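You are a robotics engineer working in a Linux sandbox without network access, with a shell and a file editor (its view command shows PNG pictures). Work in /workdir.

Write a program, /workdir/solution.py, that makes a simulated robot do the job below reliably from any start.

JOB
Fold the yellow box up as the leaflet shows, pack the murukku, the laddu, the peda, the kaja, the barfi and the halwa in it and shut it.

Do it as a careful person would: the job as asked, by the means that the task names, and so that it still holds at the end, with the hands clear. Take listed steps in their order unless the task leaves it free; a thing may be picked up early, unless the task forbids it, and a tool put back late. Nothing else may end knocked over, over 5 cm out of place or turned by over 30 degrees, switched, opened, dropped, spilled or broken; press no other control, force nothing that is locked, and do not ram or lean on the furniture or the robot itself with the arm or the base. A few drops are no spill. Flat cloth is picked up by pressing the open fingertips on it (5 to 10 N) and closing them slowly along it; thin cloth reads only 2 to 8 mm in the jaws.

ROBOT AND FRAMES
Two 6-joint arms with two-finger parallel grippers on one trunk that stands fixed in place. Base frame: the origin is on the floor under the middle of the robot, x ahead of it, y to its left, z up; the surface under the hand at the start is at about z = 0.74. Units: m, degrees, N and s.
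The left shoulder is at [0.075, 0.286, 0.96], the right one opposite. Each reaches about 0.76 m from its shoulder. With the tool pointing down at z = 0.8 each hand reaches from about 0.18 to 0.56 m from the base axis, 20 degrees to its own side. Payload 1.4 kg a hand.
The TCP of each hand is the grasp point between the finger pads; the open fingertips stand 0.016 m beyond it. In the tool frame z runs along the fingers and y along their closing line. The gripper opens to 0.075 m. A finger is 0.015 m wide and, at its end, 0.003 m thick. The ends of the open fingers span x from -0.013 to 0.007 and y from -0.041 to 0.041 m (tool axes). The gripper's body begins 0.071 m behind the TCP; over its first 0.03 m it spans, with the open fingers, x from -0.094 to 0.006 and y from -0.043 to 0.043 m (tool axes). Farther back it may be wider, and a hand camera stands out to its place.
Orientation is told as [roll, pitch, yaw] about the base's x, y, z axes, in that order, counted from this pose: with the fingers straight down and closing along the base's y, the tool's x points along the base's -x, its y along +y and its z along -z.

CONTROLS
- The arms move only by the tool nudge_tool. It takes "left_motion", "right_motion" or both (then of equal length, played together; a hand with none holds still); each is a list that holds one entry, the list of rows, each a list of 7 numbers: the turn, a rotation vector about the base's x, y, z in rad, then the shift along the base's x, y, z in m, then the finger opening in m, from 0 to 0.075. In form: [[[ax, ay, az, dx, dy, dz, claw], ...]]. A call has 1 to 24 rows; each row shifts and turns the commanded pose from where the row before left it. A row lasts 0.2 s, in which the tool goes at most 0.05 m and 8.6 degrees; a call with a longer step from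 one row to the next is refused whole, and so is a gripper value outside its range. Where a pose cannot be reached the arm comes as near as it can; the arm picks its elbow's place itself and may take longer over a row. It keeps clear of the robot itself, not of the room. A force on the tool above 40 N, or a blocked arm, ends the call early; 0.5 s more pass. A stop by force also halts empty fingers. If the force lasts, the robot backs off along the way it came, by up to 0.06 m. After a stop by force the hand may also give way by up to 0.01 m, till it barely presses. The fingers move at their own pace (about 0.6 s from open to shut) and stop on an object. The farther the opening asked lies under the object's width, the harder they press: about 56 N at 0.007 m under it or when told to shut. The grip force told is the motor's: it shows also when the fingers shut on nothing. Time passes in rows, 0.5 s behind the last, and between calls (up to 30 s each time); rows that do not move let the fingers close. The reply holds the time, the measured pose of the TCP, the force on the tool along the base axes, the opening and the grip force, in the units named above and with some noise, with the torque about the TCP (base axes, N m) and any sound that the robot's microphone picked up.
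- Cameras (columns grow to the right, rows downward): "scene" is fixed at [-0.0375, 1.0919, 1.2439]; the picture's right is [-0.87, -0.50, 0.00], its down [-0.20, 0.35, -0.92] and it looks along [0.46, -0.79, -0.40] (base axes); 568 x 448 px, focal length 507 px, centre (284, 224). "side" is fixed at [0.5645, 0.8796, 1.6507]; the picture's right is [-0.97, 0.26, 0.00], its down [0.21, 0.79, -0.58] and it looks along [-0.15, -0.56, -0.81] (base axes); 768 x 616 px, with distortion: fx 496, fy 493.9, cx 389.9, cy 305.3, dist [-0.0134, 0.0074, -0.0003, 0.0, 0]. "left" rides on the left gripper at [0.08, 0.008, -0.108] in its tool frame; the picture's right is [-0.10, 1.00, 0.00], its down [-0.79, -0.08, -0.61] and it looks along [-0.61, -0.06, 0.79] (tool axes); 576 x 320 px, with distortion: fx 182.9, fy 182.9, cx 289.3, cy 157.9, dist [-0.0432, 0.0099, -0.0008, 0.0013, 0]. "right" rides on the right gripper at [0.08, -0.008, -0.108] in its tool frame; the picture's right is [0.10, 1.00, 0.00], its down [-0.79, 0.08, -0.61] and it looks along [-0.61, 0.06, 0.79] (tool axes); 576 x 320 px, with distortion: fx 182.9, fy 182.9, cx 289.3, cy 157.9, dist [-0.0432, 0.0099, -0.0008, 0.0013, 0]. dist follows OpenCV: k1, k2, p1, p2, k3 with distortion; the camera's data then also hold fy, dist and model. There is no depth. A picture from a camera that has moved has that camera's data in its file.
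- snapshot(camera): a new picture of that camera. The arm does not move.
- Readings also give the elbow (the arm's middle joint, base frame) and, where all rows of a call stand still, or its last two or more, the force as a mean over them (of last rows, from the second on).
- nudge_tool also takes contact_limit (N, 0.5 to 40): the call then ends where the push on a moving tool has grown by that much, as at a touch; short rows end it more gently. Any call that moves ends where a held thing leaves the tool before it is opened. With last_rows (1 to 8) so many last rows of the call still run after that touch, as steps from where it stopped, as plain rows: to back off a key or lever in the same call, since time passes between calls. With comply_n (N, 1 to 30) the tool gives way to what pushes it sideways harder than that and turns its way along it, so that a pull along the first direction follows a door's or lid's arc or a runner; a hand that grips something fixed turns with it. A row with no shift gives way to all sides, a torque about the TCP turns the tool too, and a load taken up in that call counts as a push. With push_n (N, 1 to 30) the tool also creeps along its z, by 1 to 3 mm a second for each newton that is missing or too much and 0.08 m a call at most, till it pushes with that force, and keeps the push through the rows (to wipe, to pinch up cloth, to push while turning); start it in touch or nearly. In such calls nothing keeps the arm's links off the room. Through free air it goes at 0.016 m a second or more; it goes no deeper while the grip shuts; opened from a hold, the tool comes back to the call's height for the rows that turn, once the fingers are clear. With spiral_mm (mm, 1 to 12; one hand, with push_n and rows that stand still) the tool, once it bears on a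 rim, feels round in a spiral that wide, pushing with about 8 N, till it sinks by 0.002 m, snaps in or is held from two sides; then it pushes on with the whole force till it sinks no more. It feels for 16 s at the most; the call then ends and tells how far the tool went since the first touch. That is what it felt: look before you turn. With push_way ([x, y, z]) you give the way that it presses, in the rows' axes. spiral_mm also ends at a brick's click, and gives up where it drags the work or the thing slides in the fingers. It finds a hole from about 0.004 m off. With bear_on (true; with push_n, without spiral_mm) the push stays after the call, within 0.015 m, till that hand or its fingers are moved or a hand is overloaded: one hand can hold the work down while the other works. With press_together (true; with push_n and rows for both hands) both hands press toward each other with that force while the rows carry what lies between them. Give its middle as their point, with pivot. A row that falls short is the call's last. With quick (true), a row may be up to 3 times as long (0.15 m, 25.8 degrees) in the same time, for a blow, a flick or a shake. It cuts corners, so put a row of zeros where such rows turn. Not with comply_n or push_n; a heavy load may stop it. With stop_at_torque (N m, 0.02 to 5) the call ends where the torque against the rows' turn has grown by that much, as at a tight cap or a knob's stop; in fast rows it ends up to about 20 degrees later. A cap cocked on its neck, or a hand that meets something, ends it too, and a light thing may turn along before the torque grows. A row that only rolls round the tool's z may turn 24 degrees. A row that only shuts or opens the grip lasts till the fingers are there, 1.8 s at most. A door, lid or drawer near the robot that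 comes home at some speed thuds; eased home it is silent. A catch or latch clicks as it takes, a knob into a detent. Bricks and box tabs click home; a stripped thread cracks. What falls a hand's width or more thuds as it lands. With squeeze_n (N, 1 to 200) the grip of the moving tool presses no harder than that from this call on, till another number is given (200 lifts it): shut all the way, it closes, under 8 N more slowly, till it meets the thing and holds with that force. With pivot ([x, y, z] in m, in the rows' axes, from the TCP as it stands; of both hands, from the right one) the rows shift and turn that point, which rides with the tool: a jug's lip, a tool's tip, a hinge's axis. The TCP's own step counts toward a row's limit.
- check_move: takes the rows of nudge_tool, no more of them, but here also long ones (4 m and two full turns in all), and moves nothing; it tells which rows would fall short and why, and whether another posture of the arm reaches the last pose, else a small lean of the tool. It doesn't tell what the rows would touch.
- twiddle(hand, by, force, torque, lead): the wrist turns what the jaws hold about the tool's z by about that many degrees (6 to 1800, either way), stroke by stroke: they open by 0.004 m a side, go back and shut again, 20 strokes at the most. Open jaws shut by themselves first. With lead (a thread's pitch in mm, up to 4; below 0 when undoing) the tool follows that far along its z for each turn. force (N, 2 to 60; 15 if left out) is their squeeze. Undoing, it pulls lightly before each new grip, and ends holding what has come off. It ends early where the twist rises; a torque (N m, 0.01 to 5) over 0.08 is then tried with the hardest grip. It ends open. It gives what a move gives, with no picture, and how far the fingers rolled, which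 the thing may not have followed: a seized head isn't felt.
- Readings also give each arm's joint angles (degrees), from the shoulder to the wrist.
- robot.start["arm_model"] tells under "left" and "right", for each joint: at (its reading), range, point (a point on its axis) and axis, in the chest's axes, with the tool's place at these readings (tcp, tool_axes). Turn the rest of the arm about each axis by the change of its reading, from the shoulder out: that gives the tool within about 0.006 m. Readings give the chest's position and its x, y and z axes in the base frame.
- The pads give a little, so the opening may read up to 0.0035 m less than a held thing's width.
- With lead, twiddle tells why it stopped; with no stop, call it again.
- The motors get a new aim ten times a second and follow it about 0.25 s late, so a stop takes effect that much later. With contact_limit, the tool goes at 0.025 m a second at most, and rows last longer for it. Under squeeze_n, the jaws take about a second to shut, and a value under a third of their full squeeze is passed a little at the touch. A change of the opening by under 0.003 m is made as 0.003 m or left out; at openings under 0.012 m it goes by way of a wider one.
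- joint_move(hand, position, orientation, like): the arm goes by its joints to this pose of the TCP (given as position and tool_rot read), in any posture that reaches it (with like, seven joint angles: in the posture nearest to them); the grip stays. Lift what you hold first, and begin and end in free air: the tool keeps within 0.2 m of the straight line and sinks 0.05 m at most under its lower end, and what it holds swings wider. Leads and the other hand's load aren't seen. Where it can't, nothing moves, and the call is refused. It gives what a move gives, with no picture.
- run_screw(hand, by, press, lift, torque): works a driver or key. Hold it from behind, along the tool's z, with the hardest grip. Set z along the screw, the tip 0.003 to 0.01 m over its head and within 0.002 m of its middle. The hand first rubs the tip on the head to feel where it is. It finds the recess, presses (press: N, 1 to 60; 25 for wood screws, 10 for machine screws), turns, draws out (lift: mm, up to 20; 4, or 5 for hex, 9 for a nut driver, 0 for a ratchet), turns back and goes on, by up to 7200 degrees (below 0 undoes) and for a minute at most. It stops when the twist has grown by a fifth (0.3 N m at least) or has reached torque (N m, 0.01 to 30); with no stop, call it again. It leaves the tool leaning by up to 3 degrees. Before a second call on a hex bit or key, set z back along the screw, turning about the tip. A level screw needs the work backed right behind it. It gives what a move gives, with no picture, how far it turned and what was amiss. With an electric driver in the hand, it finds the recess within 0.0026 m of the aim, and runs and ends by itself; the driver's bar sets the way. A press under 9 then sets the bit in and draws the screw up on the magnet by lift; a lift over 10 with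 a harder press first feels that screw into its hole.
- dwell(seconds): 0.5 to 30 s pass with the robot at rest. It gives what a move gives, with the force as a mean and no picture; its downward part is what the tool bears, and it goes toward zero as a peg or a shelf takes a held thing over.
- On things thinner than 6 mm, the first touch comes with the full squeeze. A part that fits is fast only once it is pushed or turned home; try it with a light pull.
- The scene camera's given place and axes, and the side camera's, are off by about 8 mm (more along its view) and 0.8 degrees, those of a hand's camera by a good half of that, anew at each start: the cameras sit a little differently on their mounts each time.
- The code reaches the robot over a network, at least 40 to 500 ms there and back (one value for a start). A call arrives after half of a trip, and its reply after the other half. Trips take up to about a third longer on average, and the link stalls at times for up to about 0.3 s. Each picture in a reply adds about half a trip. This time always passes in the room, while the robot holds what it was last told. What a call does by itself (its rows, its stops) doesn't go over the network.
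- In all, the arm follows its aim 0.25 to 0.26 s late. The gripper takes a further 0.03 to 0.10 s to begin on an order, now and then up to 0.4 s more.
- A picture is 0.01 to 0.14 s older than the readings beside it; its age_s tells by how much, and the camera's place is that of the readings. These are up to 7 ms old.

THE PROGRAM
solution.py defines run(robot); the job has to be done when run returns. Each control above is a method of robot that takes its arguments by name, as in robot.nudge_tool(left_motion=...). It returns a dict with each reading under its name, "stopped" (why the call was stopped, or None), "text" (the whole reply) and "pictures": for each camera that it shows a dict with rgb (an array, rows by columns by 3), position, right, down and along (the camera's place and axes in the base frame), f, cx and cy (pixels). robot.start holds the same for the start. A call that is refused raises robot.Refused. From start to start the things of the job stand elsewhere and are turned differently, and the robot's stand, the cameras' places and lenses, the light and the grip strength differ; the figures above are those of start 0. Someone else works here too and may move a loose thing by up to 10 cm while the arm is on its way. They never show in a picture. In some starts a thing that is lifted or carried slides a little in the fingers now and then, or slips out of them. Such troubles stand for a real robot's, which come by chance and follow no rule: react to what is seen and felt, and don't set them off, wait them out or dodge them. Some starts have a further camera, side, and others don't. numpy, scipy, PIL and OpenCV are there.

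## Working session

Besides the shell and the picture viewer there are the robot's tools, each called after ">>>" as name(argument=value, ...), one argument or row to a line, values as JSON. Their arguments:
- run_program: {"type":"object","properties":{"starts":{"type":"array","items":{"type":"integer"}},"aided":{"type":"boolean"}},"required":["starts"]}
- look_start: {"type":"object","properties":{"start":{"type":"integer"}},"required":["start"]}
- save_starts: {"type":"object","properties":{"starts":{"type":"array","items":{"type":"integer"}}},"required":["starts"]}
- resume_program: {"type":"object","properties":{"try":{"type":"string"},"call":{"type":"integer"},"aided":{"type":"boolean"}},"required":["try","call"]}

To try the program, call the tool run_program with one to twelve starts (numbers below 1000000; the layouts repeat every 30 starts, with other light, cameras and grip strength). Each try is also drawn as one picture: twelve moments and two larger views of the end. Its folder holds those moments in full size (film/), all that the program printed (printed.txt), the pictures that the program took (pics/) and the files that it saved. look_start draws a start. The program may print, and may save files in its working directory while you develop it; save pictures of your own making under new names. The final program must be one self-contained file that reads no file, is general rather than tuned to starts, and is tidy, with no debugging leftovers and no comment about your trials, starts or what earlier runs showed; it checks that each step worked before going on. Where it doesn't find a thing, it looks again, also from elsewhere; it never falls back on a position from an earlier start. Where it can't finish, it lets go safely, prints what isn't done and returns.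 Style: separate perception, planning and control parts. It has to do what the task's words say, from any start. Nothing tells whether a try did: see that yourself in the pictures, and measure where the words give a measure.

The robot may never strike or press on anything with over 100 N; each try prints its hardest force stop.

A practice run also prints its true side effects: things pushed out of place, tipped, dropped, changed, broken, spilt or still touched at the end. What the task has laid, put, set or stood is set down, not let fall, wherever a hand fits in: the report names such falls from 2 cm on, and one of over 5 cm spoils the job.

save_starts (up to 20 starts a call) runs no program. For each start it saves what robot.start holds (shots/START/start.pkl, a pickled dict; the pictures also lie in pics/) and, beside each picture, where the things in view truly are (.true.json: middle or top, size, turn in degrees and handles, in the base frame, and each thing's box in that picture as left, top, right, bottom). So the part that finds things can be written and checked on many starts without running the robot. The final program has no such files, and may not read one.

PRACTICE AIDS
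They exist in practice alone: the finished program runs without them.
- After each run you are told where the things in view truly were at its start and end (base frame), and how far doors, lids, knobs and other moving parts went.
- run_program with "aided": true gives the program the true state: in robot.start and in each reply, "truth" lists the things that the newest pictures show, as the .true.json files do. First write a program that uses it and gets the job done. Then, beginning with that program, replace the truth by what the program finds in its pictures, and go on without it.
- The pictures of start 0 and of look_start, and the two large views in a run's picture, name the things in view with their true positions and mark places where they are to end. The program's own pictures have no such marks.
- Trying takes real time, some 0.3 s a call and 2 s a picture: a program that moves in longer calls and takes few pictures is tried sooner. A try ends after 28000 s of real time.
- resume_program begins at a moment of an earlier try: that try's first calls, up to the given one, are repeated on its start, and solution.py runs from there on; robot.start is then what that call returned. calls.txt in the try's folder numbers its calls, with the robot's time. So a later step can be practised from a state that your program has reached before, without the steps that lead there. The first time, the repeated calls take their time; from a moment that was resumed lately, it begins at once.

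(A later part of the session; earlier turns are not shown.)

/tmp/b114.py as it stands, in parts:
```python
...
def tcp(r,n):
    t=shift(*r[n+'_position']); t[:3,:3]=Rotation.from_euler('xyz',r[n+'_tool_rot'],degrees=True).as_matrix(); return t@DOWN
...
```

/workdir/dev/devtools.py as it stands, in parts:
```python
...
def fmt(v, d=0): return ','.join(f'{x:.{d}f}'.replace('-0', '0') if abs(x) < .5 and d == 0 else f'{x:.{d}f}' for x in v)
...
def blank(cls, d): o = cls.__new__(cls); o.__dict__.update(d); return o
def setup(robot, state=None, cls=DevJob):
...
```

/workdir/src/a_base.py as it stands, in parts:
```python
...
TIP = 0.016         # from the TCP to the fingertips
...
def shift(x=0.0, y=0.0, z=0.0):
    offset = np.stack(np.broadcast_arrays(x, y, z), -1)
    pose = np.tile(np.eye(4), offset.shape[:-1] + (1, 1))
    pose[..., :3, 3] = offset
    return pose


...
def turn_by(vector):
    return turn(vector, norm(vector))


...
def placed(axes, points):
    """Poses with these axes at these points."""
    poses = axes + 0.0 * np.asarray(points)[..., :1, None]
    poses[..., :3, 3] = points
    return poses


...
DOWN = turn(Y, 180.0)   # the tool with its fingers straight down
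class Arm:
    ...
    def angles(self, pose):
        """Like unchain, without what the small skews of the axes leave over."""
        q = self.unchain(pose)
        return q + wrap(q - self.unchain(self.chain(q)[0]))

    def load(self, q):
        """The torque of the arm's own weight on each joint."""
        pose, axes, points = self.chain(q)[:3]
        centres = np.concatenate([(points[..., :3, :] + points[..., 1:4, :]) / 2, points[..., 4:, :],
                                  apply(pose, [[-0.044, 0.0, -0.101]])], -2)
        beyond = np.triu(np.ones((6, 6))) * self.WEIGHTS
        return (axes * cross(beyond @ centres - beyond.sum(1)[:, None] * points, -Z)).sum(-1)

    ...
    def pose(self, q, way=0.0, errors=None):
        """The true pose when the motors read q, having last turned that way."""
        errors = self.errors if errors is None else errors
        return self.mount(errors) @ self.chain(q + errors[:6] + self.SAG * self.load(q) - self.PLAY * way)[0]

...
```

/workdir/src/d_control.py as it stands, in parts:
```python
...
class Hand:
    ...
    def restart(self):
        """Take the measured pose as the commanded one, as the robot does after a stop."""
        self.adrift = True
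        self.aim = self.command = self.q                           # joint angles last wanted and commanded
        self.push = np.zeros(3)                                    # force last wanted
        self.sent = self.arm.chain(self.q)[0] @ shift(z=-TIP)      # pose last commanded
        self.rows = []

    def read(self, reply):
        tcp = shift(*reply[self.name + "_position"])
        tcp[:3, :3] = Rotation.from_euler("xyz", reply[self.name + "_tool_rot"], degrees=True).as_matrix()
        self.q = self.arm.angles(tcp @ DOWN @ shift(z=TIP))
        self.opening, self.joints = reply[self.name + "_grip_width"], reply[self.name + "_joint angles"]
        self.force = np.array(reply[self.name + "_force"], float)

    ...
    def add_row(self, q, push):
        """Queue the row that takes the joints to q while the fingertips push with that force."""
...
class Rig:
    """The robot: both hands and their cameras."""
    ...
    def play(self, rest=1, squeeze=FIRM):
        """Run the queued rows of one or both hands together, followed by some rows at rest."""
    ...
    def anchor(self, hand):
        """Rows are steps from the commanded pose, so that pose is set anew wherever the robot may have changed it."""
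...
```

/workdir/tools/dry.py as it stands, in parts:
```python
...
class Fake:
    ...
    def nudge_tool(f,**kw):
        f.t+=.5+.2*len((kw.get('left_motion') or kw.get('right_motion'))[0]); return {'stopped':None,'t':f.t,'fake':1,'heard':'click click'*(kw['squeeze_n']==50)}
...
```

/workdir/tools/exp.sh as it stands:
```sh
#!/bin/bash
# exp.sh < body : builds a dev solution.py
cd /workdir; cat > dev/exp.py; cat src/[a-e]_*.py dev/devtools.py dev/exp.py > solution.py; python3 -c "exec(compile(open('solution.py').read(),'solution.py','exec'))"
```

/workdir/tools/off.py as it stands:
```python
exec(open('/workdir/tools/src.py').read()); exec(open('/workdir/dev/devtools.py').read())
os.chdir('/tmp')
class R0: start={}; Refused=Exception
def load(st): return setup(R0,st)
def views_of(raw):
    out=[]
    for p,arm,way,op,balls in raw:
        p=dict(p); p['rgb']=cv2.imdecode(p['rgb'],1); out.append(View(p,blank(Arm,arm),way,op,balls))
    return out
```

```bash
cd /workdir && cat > /tmp/b2.py <<'E'
exec(open('/tmp/b114.py').read().split('for k in map')[0])
a,b=int(sys.argv[2]),int(sys.argv[3])
s=[x for x in st if int(x.split('state')[-1][:-4])<a][-1]; n,hands,*_=pickle.load(open(s,'rb'))
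h=blank(Hand,hands[1]|{'arm':blank(Arm,hands[1]['arm'])}); sent=h.sent
for j in range(n+1,b+1):
    if j not in R: continue
    _,name,kw,r=R[j]
    if name=='nudge_tool':
        for row in kw.get('right_motion',[[]])[0]: sent=placed(turn_by(np.degrees(row[:3]))@sent,sent[:3,3]+row[3:6])
    if name=='joint_move' and kw['hand']=='right':
        sent=shift(*kw['position']); sent[:3,:3]=Rotation.from_euler('xyz',kw['orientation'],degrees=True).as_matrix(); sent=sent@DOWN
    c=h.arm.angles(sent@shift(z=TIP)); m=np.delete(r['right_joint angles'],2)
    if j>=a: print(j,name[:5],len(kw.get('right_motion',[[]])[0]),'cmd',c,'lag',c-m,'mm',(sent[:3,3]-r['right_position'])*1000,'F',r['right_force'],'M',r['right_moment'],(r['stopped'] or '')[:30])
    if r['stopped']: sent=tcp(r,'right')
E
python3 /tmp/b2.py 094_start114 360 384; python3 /tmp/b2.py 094_start114 265 278
```

```text
360 joint 0 cmd [-24.4 -14.4 120.2  54.1  83.2  -4.8] lag [-0.1 -1.6  0.9  0.9 -0.6 -0.6] mm [-6.7  4.3  1.5] F [1.2, -0.4, 0.3] M [-0.04, -0.02, -0.06] 
361 nudge 0 cmd [-24.4 -14.4 120.2  54.1  83.2  -4.8] lag [ 0.  -1.6  0.9  0.8 -0.6 -0.5] mm [-6.5  4.5  1.6] F [1.3, -0.7, 1.3] M [-0.01, -0.03, -0.05] 
362 nudge 20 cmd [52.2 56.7 42.9 48.  85.4 10.9] lag [ 0.2  0.7 -0.1  0.3  0.5  1. ] mm [-1.8 -0.7 -7.6] F [-2.8, -3.1, -0.9] M [0.02, 0.02, 0.03] 
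363 joint 0 cmd [52.2 56.7 42.9 48.  85.4 10.9] lag [0.1 0.5 0.4 0.  0.5 0.9] mm [-1.8 -1.6 -8.1] F [-0.1, -0.7, 0.6] M [0.03, 0.0, -0.01] 
366 nudge 0 cmd [52.2 56.7 42.9 48.  85.4 10.9] lag [0.1 0.5 0.4 0.  0.5 0.9] mm [-1.6 -1.5 -7.6] F [0.5, 0.0, 0.0] M [0.02, -0.01, 0.03] 
367 nudge 16 cmd [43.3 73.8 31.  29.9 73.3  3.6] lag [-0.4  1.  -4.7 -0.   0.9 -1. ] mm [17.7  4.9 19.6] F [-1.3, -1.9, -0.7] M [-0.04, 0.01, 0.02] stopped in row 16 (right hand)
368 dwell 0 cmd [43.7 72.9 35.7 29.9 72.5  4.6] lag [ 0.   0.1  0.4 -0.   0.1  0. ] mm [-1.1 -1.2 -3. ] F [-1.0, -0.9, 0.2] M [-0.02, 0.04, -0.04] 
369 nudge 3 cmd [44.2 72.1 34.5 29.4 71.8  4.9] lag [ 0.3 -0.2  3.3 -0.1 -0.7  0.3] mm [-11.7  -4.7 -19.8] F [2.1, 2.8, -0.7] M [-0.07, -0.01, 0.0] 
370 nudge 0 cmd [44.2 72.1 34.5 29.4 71.8  4.9] lag [ 0.3 -0.1  2.6 -0.1 -0.6  0.3] mm [ -9.9  -3.1 -15.5] F [2.2, 1.0, 0.5] M [-0.06, -0.01, -0.02] 
371 nudge 6 cmd [41.7 55.5 56.  25.4 70.3  1.9] lag [-0.2 -1.6  3.7 -0.3 -0.6 -0.9] mm [-7.  -8.8 -5.3] F [3.5, 2.4, 0.3] M [-0.04, -0.01, -0.06] 
372 joint 0 cmd [41.7 55.5 56.  25.4 70.3  1.9] lag [-0.2 -1.6  3.2 -0.3 -0.6 -0.9] mm [-5.8 -7.3 -2.7] F [2.9, 3.8, 0.2] M [-0.05, 0.04, -0.04] 
373 joint 0 cmd [41.7 55.4 55.6 25.4 70.3  1.9] lag [-0.3 -1.8  0.8 -0.2 -0.6 -0.6] mm [ 1.3 -1.1 15. ] F [2.9, 3.6, -0.1] M [0.03, 0.02, -0.06] 
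374 nudge 0 cmd [41.7 55.4 55.6 25.4 70.3  1.9] lag [-0.2 -1.7  0.5 -0.2 -0.5 -0.6] mm [ 1.6 -0.4 15.5] F [2.4, 1.3, -0.7] M [-0.05, -0.01, -0.03] 
375 nudge 5 cmd [51.7 54.3 45.5 40.8 93.4 10.6] lag [ 0.1 -2.2 -0.4  0.7  1.   0.9] mm [ 1.6 -0.3 24.3] F [0.5, 2.1, -1.6] M [0.01, 0.0, 0.04] 
378 nudge 0 cmd [51.7 54.3 45.5 40.8 93.4 10.6] lag [ 0.  -2.1 -0.3  0.6  0.6  0.8] mm [ 0.8  0.2 22.6] F [0.7, 0.2, -0.2] M [-0.01, -0.05, 0.01] 
379 nudge 5 cmd [43.3 73.5 31.6 29.6 71.4  3.6] lag [ 0.1  1.4 -4.9  0.9 -1.2 -0.9] mm [ 6.1  9.6 15.4] F [-0.5, 1.2, -0.7] M [0.0, 0.03, 0.02] stopped in row 5 (right hand):
380 dwell 0 cmd [43.2 72.2 36.3 28.9 72.6  4.5] lag [ 0.   0.1 -0.5  0.2 -0.  -0. ] mm [0.8 0.6 1.5] F [-0.2, -0.3, -1.5] M [0.0, 0.01, 0.03] 
381 nudge 3 cmd [43.7 71.6 34.9 28.5 73.1  4.7] lag [0.2 0.8 1.3 0.7 0.4 0.3] mm [ -7.1  -4.9 -19.8] F [-1.0, -1.8, -0.2] M [0.02, 0.02, 0.03] 
382 nudge 0 cmd [43.7 71.6 34.9 28.5 73.1  4.7] lag [0.2 0.9 1.4 0.7 0.4 0.3] mm [ -7.7  -4.9 -20.9] F [-2.4, -1.8, -0.4] M [0.07, -0.03, -0.01] 
383 nudge 5 cmd [41.2 54.9 56.3 24.5 70.6  1.7] lag [-0.2 -0.7  4.  -1.4 -0.7 -1. ] mm [ -7.1  -6.5 -15.8] F [4.5, 2.4, 1.3] M [-0.04, 0.03, -0.02] 
384 joint 0 cmd [41.2 54.9 56.3 24.5 70.6  1.7] lag [-0.2 -0.7  3.5 -1.4 -0.7 -0.8] mm [ -6.1  -5.3 -12.7] F [3.1, 2.6, 0.4] M [-0.04, 0.03, -0.05] 
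265 nudge 4 cmd [40.1 76.1 38.4 35.1 78.1 90.4] lag [0.8 1.3 0.  0.5 0.3 0.8] mm [ -9.6   2.8 -14.6] F [-1.2, -1.8, 0.3] M [0.02, -0.02, 0.05] 
266 nudge 4 cmd [42.1 68.8 47.8 30.1 78.5 92. ] lag [ 1.1 -1.5  1.4 -0.5 -0.5  0.9] mm [-9.9  8.7  9.4] F [4.8, 1.7, 0.4] M [-0.05, 0.06, 0.04] 
267 nudge 4 cmd [43.5 65.2 54.6 28.2 78.7 93. ] lag [ 1.  -1.5  1.4  0.1 -0.3  0.5] mm [-10.9   5.5   7.4] F [4.5, 2.0, 0.6] M [-0.02, 0.03, 0.07] 
268 nudge 4 cmd [44.6 60.2 65.1 23.4 79.9 94.3] lag [ 1.2 -0.9  0.7  2.7 -0.3  0.5] mm [-18.3   2.   -0.4] F [5.4, 2.8, 0.2] M [-0.08, 0.05, 0.08] 
269 nudge 4 cmd [44.9 58.1 69.3 21.4 80.6 94.8] lag [ 1.4 -1.2  1.6  3.1 -0.1  0.8] mm [-22.4  -1.1  -4.1] F [5.6, 2.3, 1.4] M [-0.03, 0.04, 0.1] 
270 nudge 4 cmd [44.9 57.6 70.4 20.8 80.8 94.9] lag [ 1.3 -1.4  2.2  2.8 -0.3  0.7] mm [-23.4  -1.7  -4.9] F [6.6, 2.9, 0.6] M [-0.02, 0.06, 0.17] 
271 nudge 4 cmd [44.9 57.6 70.4 20.8 80.8 94.9] lag [ 1.3 -1.2  2.   2.8 -0.3  0.7] mm [-23.1  -1.5  -5.1] F [5.1, 2.3, -0.2] M [-0.02, 0.03, 0.08] 
272 nudge 12 cmd [38.2 70.2 29.1 47.1 76.2 87.2] lag [-0.4 -1.  -1.  -1.   0.  -0.8] mm [ 9.1  1.6 18.9] F [-0.2, -0.8, -1.0] M [0.01, -0.01, -0.02] stopped in row 12 (right hand)
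273 dwell 0 cmd [38.6 71.1 30.3 47.9 76.2 88. ] lag [-0.  -0.  -1.5  0.4 -0.   0. ] mm [2.6 2.1 8.9] F [-3.4, -2.8, -1.5] M [-0.04, 0.02, 0.02] 
274 nudge 3 cmd [39.1 71.3 28.8 48.7 76.7 88.2] lag [ 0.3 -0.8 -3.2 -0.7  0.7  0. ] mm [11.1  9.6 29. ] F [3.4, 1.9, -0.1] M [-0.01, 0.03, 0.0] stopped in row 3 (right hand):
275 dwell 0 cmd [38.8 72.1 32.  49.3 76.  88.2] lag [ 0.  -0.1 -0.6  0.4 -0.   0. ] mm [0.5 0.7 4.1] F [3.1, 2.0, -0.2] M [0.0, 0.05, 0.01] 
276 nudge 0 cmd [38.8 72.1 32.  49.3 76.  88.2] lag [ 0.  -0.  -0.7  0.5 -0.   0. ] mm [0.6 0.8 4. ] F [3.2, 2.3, -1.4] M [0.04, -0.04, 0.01] 
277 nudge 5 cmd [37.  60.2 40.2 53.5 74.5 85.6] lag [-0.5 -1.5  1.3  1.1 -1.3 -0.6] mm [-4.6 -6.3  6.6] F [3.1, 3.2, 0.4] M [-0.01, -0.06, -0.06] 
278 joint 0 cmd [37.  60.2 40.2 53.5 74.5 85.6] lag [-0.5 -1.5  1.3  1.1 -1.3 -0.6] mm [-4.6 -6.1  6.5] F [3.7, 3.8, -0.2] M [-0.03, -0.02, -0.05] 
```

```bash
cd /workdir && tools/exp.sh <<'E'
def run(robot):
    f=open('/workdir/runs/094_start114/raw.pkl','rb'); R={}
    while True:
        try: r=pickle.load(f); R[r[0]]=r
        except EOFError: break
    n,hands,*_=pickle.load(open('/workdir/runs/094_start114/state365.pkl','rb'))
    h=blank(Hand,hands[1]|{'arm':blank(Arm,hands[1]['arm'])}); sent=h.sent
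    rows=R[367][2]['right_motion'][0]
    def show(tag,r):
        c=h.arm.angles(sent@shift(z=TIP)); m=np.delete(r['right_joint angles'],2)
        print(tag,round(r['t'],1),'cmd',c,'lag',c-m,'mm',(sent[:3,3]-r['right_position'])*1000,'F',r['right_force'],(r['stopped'] or '')[:60])
    print(robot.check_move(right_motion=[rows])['text'][-400:])
    for part in [rows[:10]]+[[r] for r in rows[10:15]]:
        r=robot.nudge_tool(right_motion=[part])
        for row in part: sent=placed(turn_by(np.degrees(row[:3]))@sent,sent[:3,3]+row[3:6])
        show('row',r)
        if r['stopped']: break
        for k in range(2): show('  dwell',robot.dwell(seconds=0.5))
    for k in range(3): show('  dwell',robot.dwell(seconds=0.5))
    robot.snapshot(camera='scene'); robot.snapshot(camera='side')
E
```

```text
(no output)
```

>>> resume_program(
  try="094_start114",
  call=366,
  aided=true,
)

```text
start 114: the program ran to its end; ended at 699 s after 24 calls; force stops 0; side effects: none; picture: runs/095_start114/film.png
truly, at the start (base frame, m): yellow box middle [0.305, 0.247, 0.741], turned -80.0 degrees; murukku middle [0.362, 0.005, 0.753], turned -104.0 degrees; yellow box inside top [0.306, 0.248, 0.743], turned -80.0 degrees; laddu middle [0.363, -0.085, 0.761], turned -97.0 degrees; peda middle [0.448, 0.005, 0.753], turned -90.0 degrees; kaja middle [0.449, -0.085, 0.753], turned -83.0 degrees; barfi middle [0.534, 0.006, 0.753], turned -76.0 degrees; halwa middle [0.535, -0.084, 0.754], turned -69.0 degrees; yellow box right side middle [0.326, 0.127, 0.741], turned to 0.0 degrees (shut 90.0, open 0.0); yellow box right back ear middle [0.436, 0.146, 0.741], turned to 0.0 degrees (shut 90.0, open 0.0); yellow box back wall middle [0.415, 0.267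, 0.741], turned to -0.0 degrees (shut 90.0, open 0.0); yellow box right front ear middle [0.215, 0.108, 0.741], turned to -0.0 degrees (shut 90.0, open 0.0); yellow box front wall middle [0.194, 0.228, 0.741], turned to -0.0 degrees (shut 90.0, open 0.0); pink tray middle [0.449, -0.04, 0.747], turned -89.0 degrees; yellow box right lid wing middle [0.543, 0.176, 0.741], turned to 0.0 degrees (shut 90.0, open 0.0); dishcloth middle [0.356, -0.347, 0.759], its own corners [[0.314, -0.324, 0.741], [0.311, -0.403, 0.747], [0.453, -0.394, 0.742], [0.5, -0.272, 0.741]], 27% lying open
truly, at the end (base frame, m): yellow box middle [0.478, 0.201, 0.742], turned -89.0 degrees; murukku middle [0.362, 0.005, 0.753], turned -104.0 degrees; yellow box inside top [0.48, 0.201, 0.743], turned -89.0 degrees; laddu middle [0.363, -0.085, 0.761], turned -97.0 degrees; peda middle [0.448, 0.005, 0.753], turned -90.0 degrees; kaja middle [0.449, -0.085, 0.753], turned -83.0 degrees; barfi middle [0.534, 0.006, 0.753], turned -76.0 degrees; halwa middle [0.535, -0.084, 0.754], turned -69.0 degrees; yellow box inner wall middle [0.314, 0.199, 0.77], turned to 0.0 degrees (shut 90.0, open 0.0); yellow box right side middle [0.48, 0.105, 0.767], turned to 90.5 degrees (shut 90.0, open 0.0); yellow box right back ear middle [0.562, 0.135, 0.767], turned to 91.6 degrees (shut 90.0, open 0.0); yellow box wall top middle [0.34, 0.199, 0.761], turned to 0.0 degrees (shut 90.0, open 0.0); yellow box right front ear middle [0.395, 0.133, 0.767], turned to 88.9 degrees (shut 90.0, open 0.0); yellow box front wall middle [0.368, 0.199, 0.75], turned to 20.4 degrees (shut 90.0, open 0.0); yellow box back wall middle [0.59, 0.203, 0.742], turned to -0.0 degrees (shut 90.0, open 0.0); yellow box left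 back ear middle [0.563, 0.27, 0.766], turned to 85.3 degrees (shut 90.0, open 0.0)
truly, parts that move: yellow box right side turns from 90 (shut) to 0 (open) degrees: 0 at the start, 0 to 156.9 on the way, 90.5 at the end; yellow box right back ear turns from 90 (shut) to 0 (open) degrees: 0 at the start, -62.8 to 172 on the way, 91.6 at the end; yellow box back wall turns from 90 (shut) to 0 (open) degrees: -0 at the start, -0 to -0 on the way, -0 at the end; yellow box right front ear turns from 90 (shut) to 0 (open) degrees: -0 at the start, -62.9 to 168.8 on the way, 88.9 at the end; yellow box front wall turns from 90 (shut) to 0 (open) degrees: -0 at the start, -0 to 49.6 on the way, 20.4 at the end; yellow box right lid wing turns from 90 (shut) to 0 (open) degrees: 0 at the start, 0 to 0 on the way, 0 at the end; yellow box left side turns from 90 (shut) to 0 (open) degrees: 0 at the start, 0 to 158.2 on the way, 91 at the end; yellow box wall top turns from 90 (shut) to 0 (open) degrees: -0 at the start, -0 to -0 on the way, 0 at the end
50.  37.8 65.9 22.2] lag [-0.3  1.4 -1.1 -0.9 -1.2 -1. ] mm [ 4.3  3.5 -3.5] F [-3.9, -2.7, -0.7] 
  dwell 680.6 cmd [45.  50.1 50.  37.8 65.9 22.2] lag [-0.3  1.4 -1.  -0.9 -1.2 -1. ] mm [ 4.2  3.4 -3.6] F [-3.3, -2.6, -0.1] 
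row 681.4 cmd [44.7 54.8 45.7 36.2 68.9 18.5] lag [-0.5  1.7 -2.  -0.8  0.9 -1.5] mm [13.4  0.5 -4.6] F [-2.0, -2.8, -1.3] 
  dwell 682.4 cmd [44.7 54.8 45.7 36.2 68.9 18.5] lag [-0.4  1.6 -2.  -0.4  0.7 -1.1] mm [11.1  0.2 -3.8] F [-1.8, -2.1, -0.4] 
  dwell 683.5 cmd [44.7 54.8 45.7 36.2 68.9 18.5] lag [-0.4  1.6 -2.  -0.4  0.7 -1.1] mm [11.   0.3 -3.9] F [-2.7, -2.7, -1.0] 
row 684.2 cmd [44.3 59.6 42.  34.6 70.  14.8] lag [-0.4  1.1 -1.2 -0.5  1.  -1.4] mm [10.1 -2.1 -4.2] F [-3.9, -2.8, -1.4] 
  dwell 685.3 cmd [44.3 59.6 42.  34.6 70.  14.8] lag [-0.4  0.7 -0.4 -0.5  0.8 -0.7] mm [ 7.1 -2.7 -4.9] F [-3.4, -2.3, -0.2] 
  dwell 686.4 cmd [44.3 59.6 42.  34.6 70.  14.8] lag [-0.4  0.7 -0.4 -0.5  0.8 -0.7] mm [ 7.  -2.6 -5. ] F [-2.6, -1.5, 0.1] 
row 687.1 cmd [44.  64.3 38.4 33.  71.1 11.1] lag [-0.5  1.6 -1.9 -0.5  1.  -1.4] mm [11.8 -1.9 -5.7] F [-3.2, -3.1, -1.3] 
  dwell 688.2 cmd [44.  64.3 38.4 33.  71.1 11.1] lag [-0.4  1.2 -1.1 -0.5  0.9 -0.8] mm [ 8.7 -1.7 -4.9] F [-3.0, -2.5, -0.3] 
  dwell 689.2 cmd [44.  64.3 38.4 33.  71.1 11.1] lag [-0.3  1.1 -1.1 -0.5  0.9 -0.8] mm [ 8.6 -1.7 -4.9] F [-3.5, -2.5, -0.7] 
row 690.0 cmd [43.6 69.1 34.7 31.4 72.2  7.3] lag [-0.5  2.  -2.6 -0.2  0.9 -1.4] mm [11.5 -1.8 -5. ] F [-3.7, -3.1, -1.9] 
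  dwell 691.0 cmd [43.6 69.1 34.7 31.4 72.2  7.3] lag [-0.4  1.8 -1.6  0.   0.7 -0.7] mm [ 7.6 -3.2 -9. ] F [-4.1, -3.0, -0.5] 
  dwell 692.1 cmd [43.6 69.1 34.7 31.4 72.2  7.3] lag [-0.4  1.7 -1.6  0.   0.7 -0.7] mm [ 7.5 -3.1 -9.1] F [-3.2, -3.6, -0.2] 
row 692.9 cmd [43.3 73.8 31.  29.9 73.3  3.6] lag [-0.3  1.7 -1.5  0.8  1.  -1.3] mm [  5.5  -5.8 -12.2] F [-3.3, -3.3, -1.0] 
  dwell 693.9 cmd [43.3 73.8 31.  29.9 73.3  3.6] lag [-0.2  0.   0.7 -0.8  0.8 -0.6] mm [ 4.7 -3.3 -3.4] F [1.9, 2.0, 1.0] 
  dwell 695.2 cmd [43.3 73.8 31.  29.9 73.3  3.6] lag [-0.2  0.   0.1 -0.6  0.7 -0.6] mm [ 5.6 -2.4 -0.1] F [1.4, 1.4, 0.7] 
  dwell 696.2 cmd [43.3 73.8 31.  29.9 73.3  3.6] lag [-0.2  0.   0.  -0.6  0.7 -0.6] mm [ 5.5 -2.3 -0.1] F [1.7, 1.4, -0.2] 
  dwell 697.3 cmd [43.3 73.8 31.  29.9 73.3  3.6] lag [-0.2  0.   0.  -0.6  0.7 -0.6] mm [ 5.5 -2.2 -0. ] F [0.7, 2.0, 0.7] 
  dwell 698.3 cmd [43.3 73.8 31.  29.9 73.3  3.6] lag [-0.2  0.   0.  -0.6  0.7 -0.6] mm [ 5.4 -2.1  0.1] F [1.1, 2.2, -0.1]
```

```bash
cd /workdir && tools/exp.sh <<'E'
def run(robot):
    job,rig=setup(robot,'094_start114/state365.pkl'); l,h=rig.hands
    l.read(robot.start); l.restart()
    A=np.array([45.,49.,51.,38.,66.,22.]); B=np.array([43.5,72.5,32.,30.,72.5,4.5]); C=np.array([43.5,69.,28.,33.,72.5,4.5])
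    def go(q,pace,rest=1):
        if h.adrift: rig.anchor(h)
        n=int(np.ceil(np.abs(q-h.aim)[1:3].max()/pace))
        for s in np.linspace(h.aim,q,n+1)[1:]: h.add_row(s,np.zeros(3))
        out=f'pace {pace} to {q[2]:.0f}'
        try: Rig.play(rig,rest)
        except Failure as e: out+=' BLOCKED'
        for k in range(3):
            out+=f" | {fmt((h.q-q)[1:4],1)} z{(h.arm.pose(h.q)-h.arm.pose(q))[2,3]*1000:.0f}"
            h.read(robot.dwell(seconds=0.5))
        print(out)
    for pace in (1.2,2.0,3.0,5.0):
        go(A,3.0); go(B,pace); go(A,pace); go(C,pace)
E
```

```text
(no output)
```

>>> resume_program(
  try="094_start114",
  call=366,
  aided=true,
)

```text
start 114: the program ran to its end; ended at 786 s after 73 calls; force stops 0; side effects: none; picture: runs/096_start114/film.png
truly, at the start (base frame, m): yellow box middle [0.305, 0.247, 0.741], turned -80.0 degrees; murukku middle [0.362, 0.005, 0.753], turned -104.0 degrees; yellow box inside top [0.306, 0.248, 0.743], turned -80.0 degrees; laddu middle [0.363, -0.085, 0.761], turned -97.0 degrees; peda middle [0.448, 0.005, 0.753], turned -90.0 degrees; kaja middle [0.449, -0.085, 0.753], turned -83.0 degrees; barfi middle [0.534, 0.006, 0.753], turned -76.0 degrees; halwa middle [0.535, -0.084, 0.754], turned -69.0 degrees; yellow box right side middle [0.326, 0.127, 0.741], turned to 0.0 degrees (shut 90.0, open 0.0); yellow box right back ear middle [0.436, 0.146, 0.741], turned to 0.0 degrees (shut 90.0, open 0.0); yellow box back wall middle [0.415, 0.267, 0.741], turned to -0.0 degrees (shut 90.0, open 0.0); yellow box right front ear middle [0.215, 0.108, 0.741], turned to -0.0 degrees (shut 90.0, open 0.0); yellow box front wall middle [0.194, 0.228, 0.741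], turned to -0.0 degrees (shut 90.0, open 0.0); pink tray middle [0.449, -0.04, 0.747], turned -89.0 degrees; yellow box right lid wing middle [0.543, 0.176, 0.741], turned to 0.0 degrees (shut 90.0, open 0.0); dishcloth middle [0.356, -0.347, 0.759], its own corners [[0.314, -0.324, 0.741], [0.311, -0.403, 0.747], [0.453, -0.394, 0.742], [0.5, -0.272, 0.741]], 27% lying open
truly, at the end (base frame, m): yellow box middle [0.478, 0.201, 0.742], turned -89.0 degrees; murukku middle [0.362, 0.005, 0.753], turned -104.0 degrees; yellow box inside top [0.48, 0.201, 0.743], turned -89.0 degrees; laddu middle [0.363, -0.085, 0.761], turned -97.0 degrees; peda middle [0.448, 0.005, 0.753], turned -90.0 degrees; kaja middle [0.449, -0.085, 0.753], turned -83.0 degrees; barfi middle [0.534, 0.006, 0.753], turned -76.0 degrees; halwa middle [0.535, -0.084, 0.754], turned -69.0 degrees; yellow box inner wall middle [0.314, 0.199, 0.77], turned to 0.0 degrees (shut 90.0, open 0.0); yellow box wall top middle [0.34, 0.199, 0.761], turned to 0.0 degrees (shut 90.0, open 0.0); yellow box front wall middle [0.368, 0.199, 0.75], turned to 20.4 degrees (shut 90.0, open 0.0); yellow box right back ear middle [0.562, 0.135, 0.767], turned to 91.6 degrees (shut 90.0, open 0.0); yellow box right side middle [0.48, 0.105, 0.767], turned to 90.5 degrees (shut 90.0, open 0.0); yellow box left front ear middle [0.392, 0.267, 0.766], turned to 86.0 degrees (shut 90.0, open 0.0); yellow box left back ear middle [0.563, 0.27, 0.766], turned to 85.3 degrees (shut 90.0, open 0.0); yellow box right front ear middle [0.395, 0.133, 0.767], turned to 88.9 degrees (shut 90.0, open 0.0)
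truly, parts that move: yellow box right side turns from 90 (shut) to 0 (open) degrees: 0 at the start, 0 to 90.5 on the way, 90.5 at the end; yellow box right back ear turns from 90 (shut) to 0 (open) degrees: 0 at the start, 0 to 91.6 on the way, 91.6 at the end; yellow box back wall turns from 90 (shut) to 0 (open) degrees: -0 at the start, -0 to -0 on the way, -0 at the end; yellow box right front ear turns from 90 (shut) to 0 (open) degrees: -0 at the start, -0 to 88.9 on the way, 88.9 at the end; yellow box front wall turns from 90 (shut) to 0 (open) degrees: -0 at the start, -0 to 20.4 on the way, 20.4 at the end; yellow box right lid wing turns from 90 (shut) to 0 (open) degrees: 0 at the start, 0 to 0 on the way, 0 at the end; yellow box inner wall turns from 90 (shut) to 0 (open) degrees: 0 at the start, 0 to 0 on the way, 0 at the end; yellow box wall top turns from 90 (shut) to 0 (open) degrees: 0 at the start, 0 to 0 on the way, 0 at the end
pace 3.0 to 51 | -0.3,0.2,0.0 z1 | -0.4,0.5,-0.3 z1 | -0.4,0.5,-0.3 z1
pace 1.2 to 32 | -0.3,0.3,-2.1 z5 | -0.3,0.4,-2.2 z5 | -0.2,0.3,-2.1 z5
pace 1.2 to 51 | 0.5,-0.4,0.5 z-3 | 0.5,-0.4,0.5 z-3 | 0.5,-0.3,0.5 z-3
pace 1.2 to 28 | -0.1,3.1,-2.0 z-16 | -0.1,4.3,-2.1 z-22 | -0.1,4.2,-2.1 z-22
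pace 3.0 to 51 | -0.2,-0.5,2.3 z1 | -0.2,-0.5,2.3 z1 | -0.2,-0.1,2.4 z-1
pace 2.0 to 32 | -0.7,0.7,-1.6 z6 | -0.6,0.4,-1.8 z8 | -0.5,0.2,-1.7 z8
pace 2.0 to 51 | -0.2,0.7,-0.2 z-2 | -0.1,0.6,-0.0 z-2 | -0.2,0.7,-0.1 z-2
pace 2.0 to 28 BLOCKED | 1.6,2.6,-1.2 z-32 | 1.6,2.5,-1.1 z-32 | 1.7,2.4,-1.0 z-32
pace 3.0 to 51 | -0.2,0.1,1.1 z-0 | -0.3,1.2,0.9 z-6 | -0.3,1.3,0.9 z-6
pace 3.0 to 32 BLOCKED | 1.9,0.0,-0.4 z-20 | 1.7,0.3,-0.6 z-20 | 1.8,0.1,-0.5 z-19
pace 3.0 to 51 | -0.2,0.3,-0.0 z-0 | -0.3,1.0,-0.1 z-3 | -0.3,1.1,-0.2 z-3
pace 3.0 to 28 BLOCKED | 0.8,1.4,-1.6 z-15 | 0.6,2.0,-2.0 z-15 | 0.6,1.9,-1.9 z-15
pace 3.0 to 51 | -0.1,0.0,1.2 z-1 | -0.1,0.4,1.2 z-3 | -0.0,0.2,1.4 z-3
pace 5.0 to 32 BLOCKED | 1.0,2.2,-0.3 z-24 | 0.8,2.6,-0.7 z-24 | 0.8,2.6,-0.6 z-24
pace 5.0 to 51 | -0.1,-0.8,0.0 z6 | -0.1,-0.5,0.6 z4 | -0.1,-0.5,0.5 z4
pace 5.0 to 28 BLOCKED | -0.3,1.8,-3.1 z-2 | -0.2,1.7,-3.0 z-1 | -0.1,1.4,-2.8 z-1
```

```bash
cd /workdir && cat > /tmp/el.py <<'E'
import pickle,glob,re,collections,numpy as np,sys
for d in sorted(glob.glob('/workdir/runs/09[34]_start*')+sys.argv[1:]):
    try: f=open(d+'/raw.pkl','rb')
    except: continue
    R={}
    while True:
        try: r=pickle.load(f); R[r[0]]=r
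        except EOFError: break
    L=open(d+'/log.txt').read().splitlines(); tags={}; plan=''
    for l in L:
        m=re.match(r'PLAN (?!anchor|touch|look|bent|heard)(\D+?) [lr]\s?\d',l)
        if m: plan=m.group(1)
        m=re.match(r'#(\d+) (\S+)',l)
        if m: tags[int(m.group(1))]=(plan,m.group(2))
    out=collections.defaultdict(list)
    for k,(_,name,kw,r) in R.items():
        if name!='nudge_tool': continue
        for h in ('left','right'):
            if h+'_motion' in kw and r[h+'_joint angles'][3]<40:
                t=tags.get(k,tags.get(k+1,('','')))
                out[h[0]+':'+t[0][:18]].append(f"{r[h+'_joint angles'][3]:.0f}"+('B' if r['stopped'] and 'blocked' in r['stopped'] else ''))
    print(d[-12:],int(d.split('start')[1])%30,'; '.join(f"{k} {min(v)}x{len(v)}"+(' B%d'%sum('B' in x for x in v) if any('B' in x for x in v) else '') for k,v in out.items()))
E
python3 /tmp/el.py
```

```text
093_start102 12 
093_start103 13 r:roll the front wal 36x2; r:fold the right bac 36x1; r:crease the tuck fl 39x1
093_start104 14 
093_start105 15 r:fold the right bac 40x1; r:lift the lid 38x1; r:crease the tuck fl 39x1
093_start108 18 r: 31x1; r:slide the box 35x4; r:raise the right si 23x21; r:fold the left fron 38x2; r:fold the right bac 30x3; r:roll the front wal 29x6; r:lift the lid 40x1; r:tuck the flap in 31x2
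093_start109 19 r:slide the box 32x2; r:lift the lid 36x1; r:crease the tuck fl 38x2
093_start110 20 r: 39x1; r:raise the right si 34x15; r:slide the box 35x2; r:fold the right bac 33x3; r:roll the front wal 26x6
093_start111 21 r:slide the box 40x1; r:crease the wings 38x1
093_start112 22 
093_start113 23 
093_start114 24 
/093_start98 8 
094_start106 16 r:fold the left fron 32x2
094_start107 17 r:fold the right bac 27x3
094_start114 24 r:slide the box 34x3; r:raise the right si 37x11; r:fold the right bac 27x9 B2; r:roll the front wal 31x14 B7
094_start115 25 r:fold the left fron 35x2; r:fold the right bac 35x1; r:roll the front wal 25x7
094_start116 26 r:slide the box 36x1; r:lift the lid 38x1; r:crease the wings 33x1; r:crease the tuck fl 39x3
094_start117 27 r:slide the box 30x1; r:fold the right bac 36x2; r:roll the front wal 40x1; r:crease the tuck fl 35x1
094_start118 28 
094_start119 29 r:raise the right si 32x10; r:fold the left fron 33x2; r:fold the right bac 35x1; r:fold the left back 37x2; r:roll the front wal 33x6; r:tuck the flap in 34x2
094_start121 1 r:raise the right si 17x7; r:slide the box 35x1; r:fold the right bac 40x1; r:fold the left back 40x1; r:roll the front wal 33x5; r:lift the lid 33x2; l:crease the tuck fl 39x1; r:crease the tuck fl 32x2; r:tuck the flap in 39x1
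094_start130 10 r:raise the right si 37x2; r:slide the box 31x1; r:fold the right bac 26x4; r:roll the front wal 38x3; r:lift the lid 39x1; r:crease the wings 35x1; l:crease the tuck fl 37x3
094_start140 20 r:raise the right si 38x13; r:slide the box 34x2; r:fold the right bac 35x2; r:roll the front wal 26x6; r:lift the lid 37x2; r:crease the wings 40x1; r:crease the tuck fl 39x2; r:lower the lid 38x2; r:tuck the flap in 27x2
094_start144 24 r:slide the box 35x2; r:fold the right bac 24Bx6 B1; r:roll the front wal 28Bx8 B4; r:crease the tuck fl 35x1; r:tuck the flap in 39x2
```

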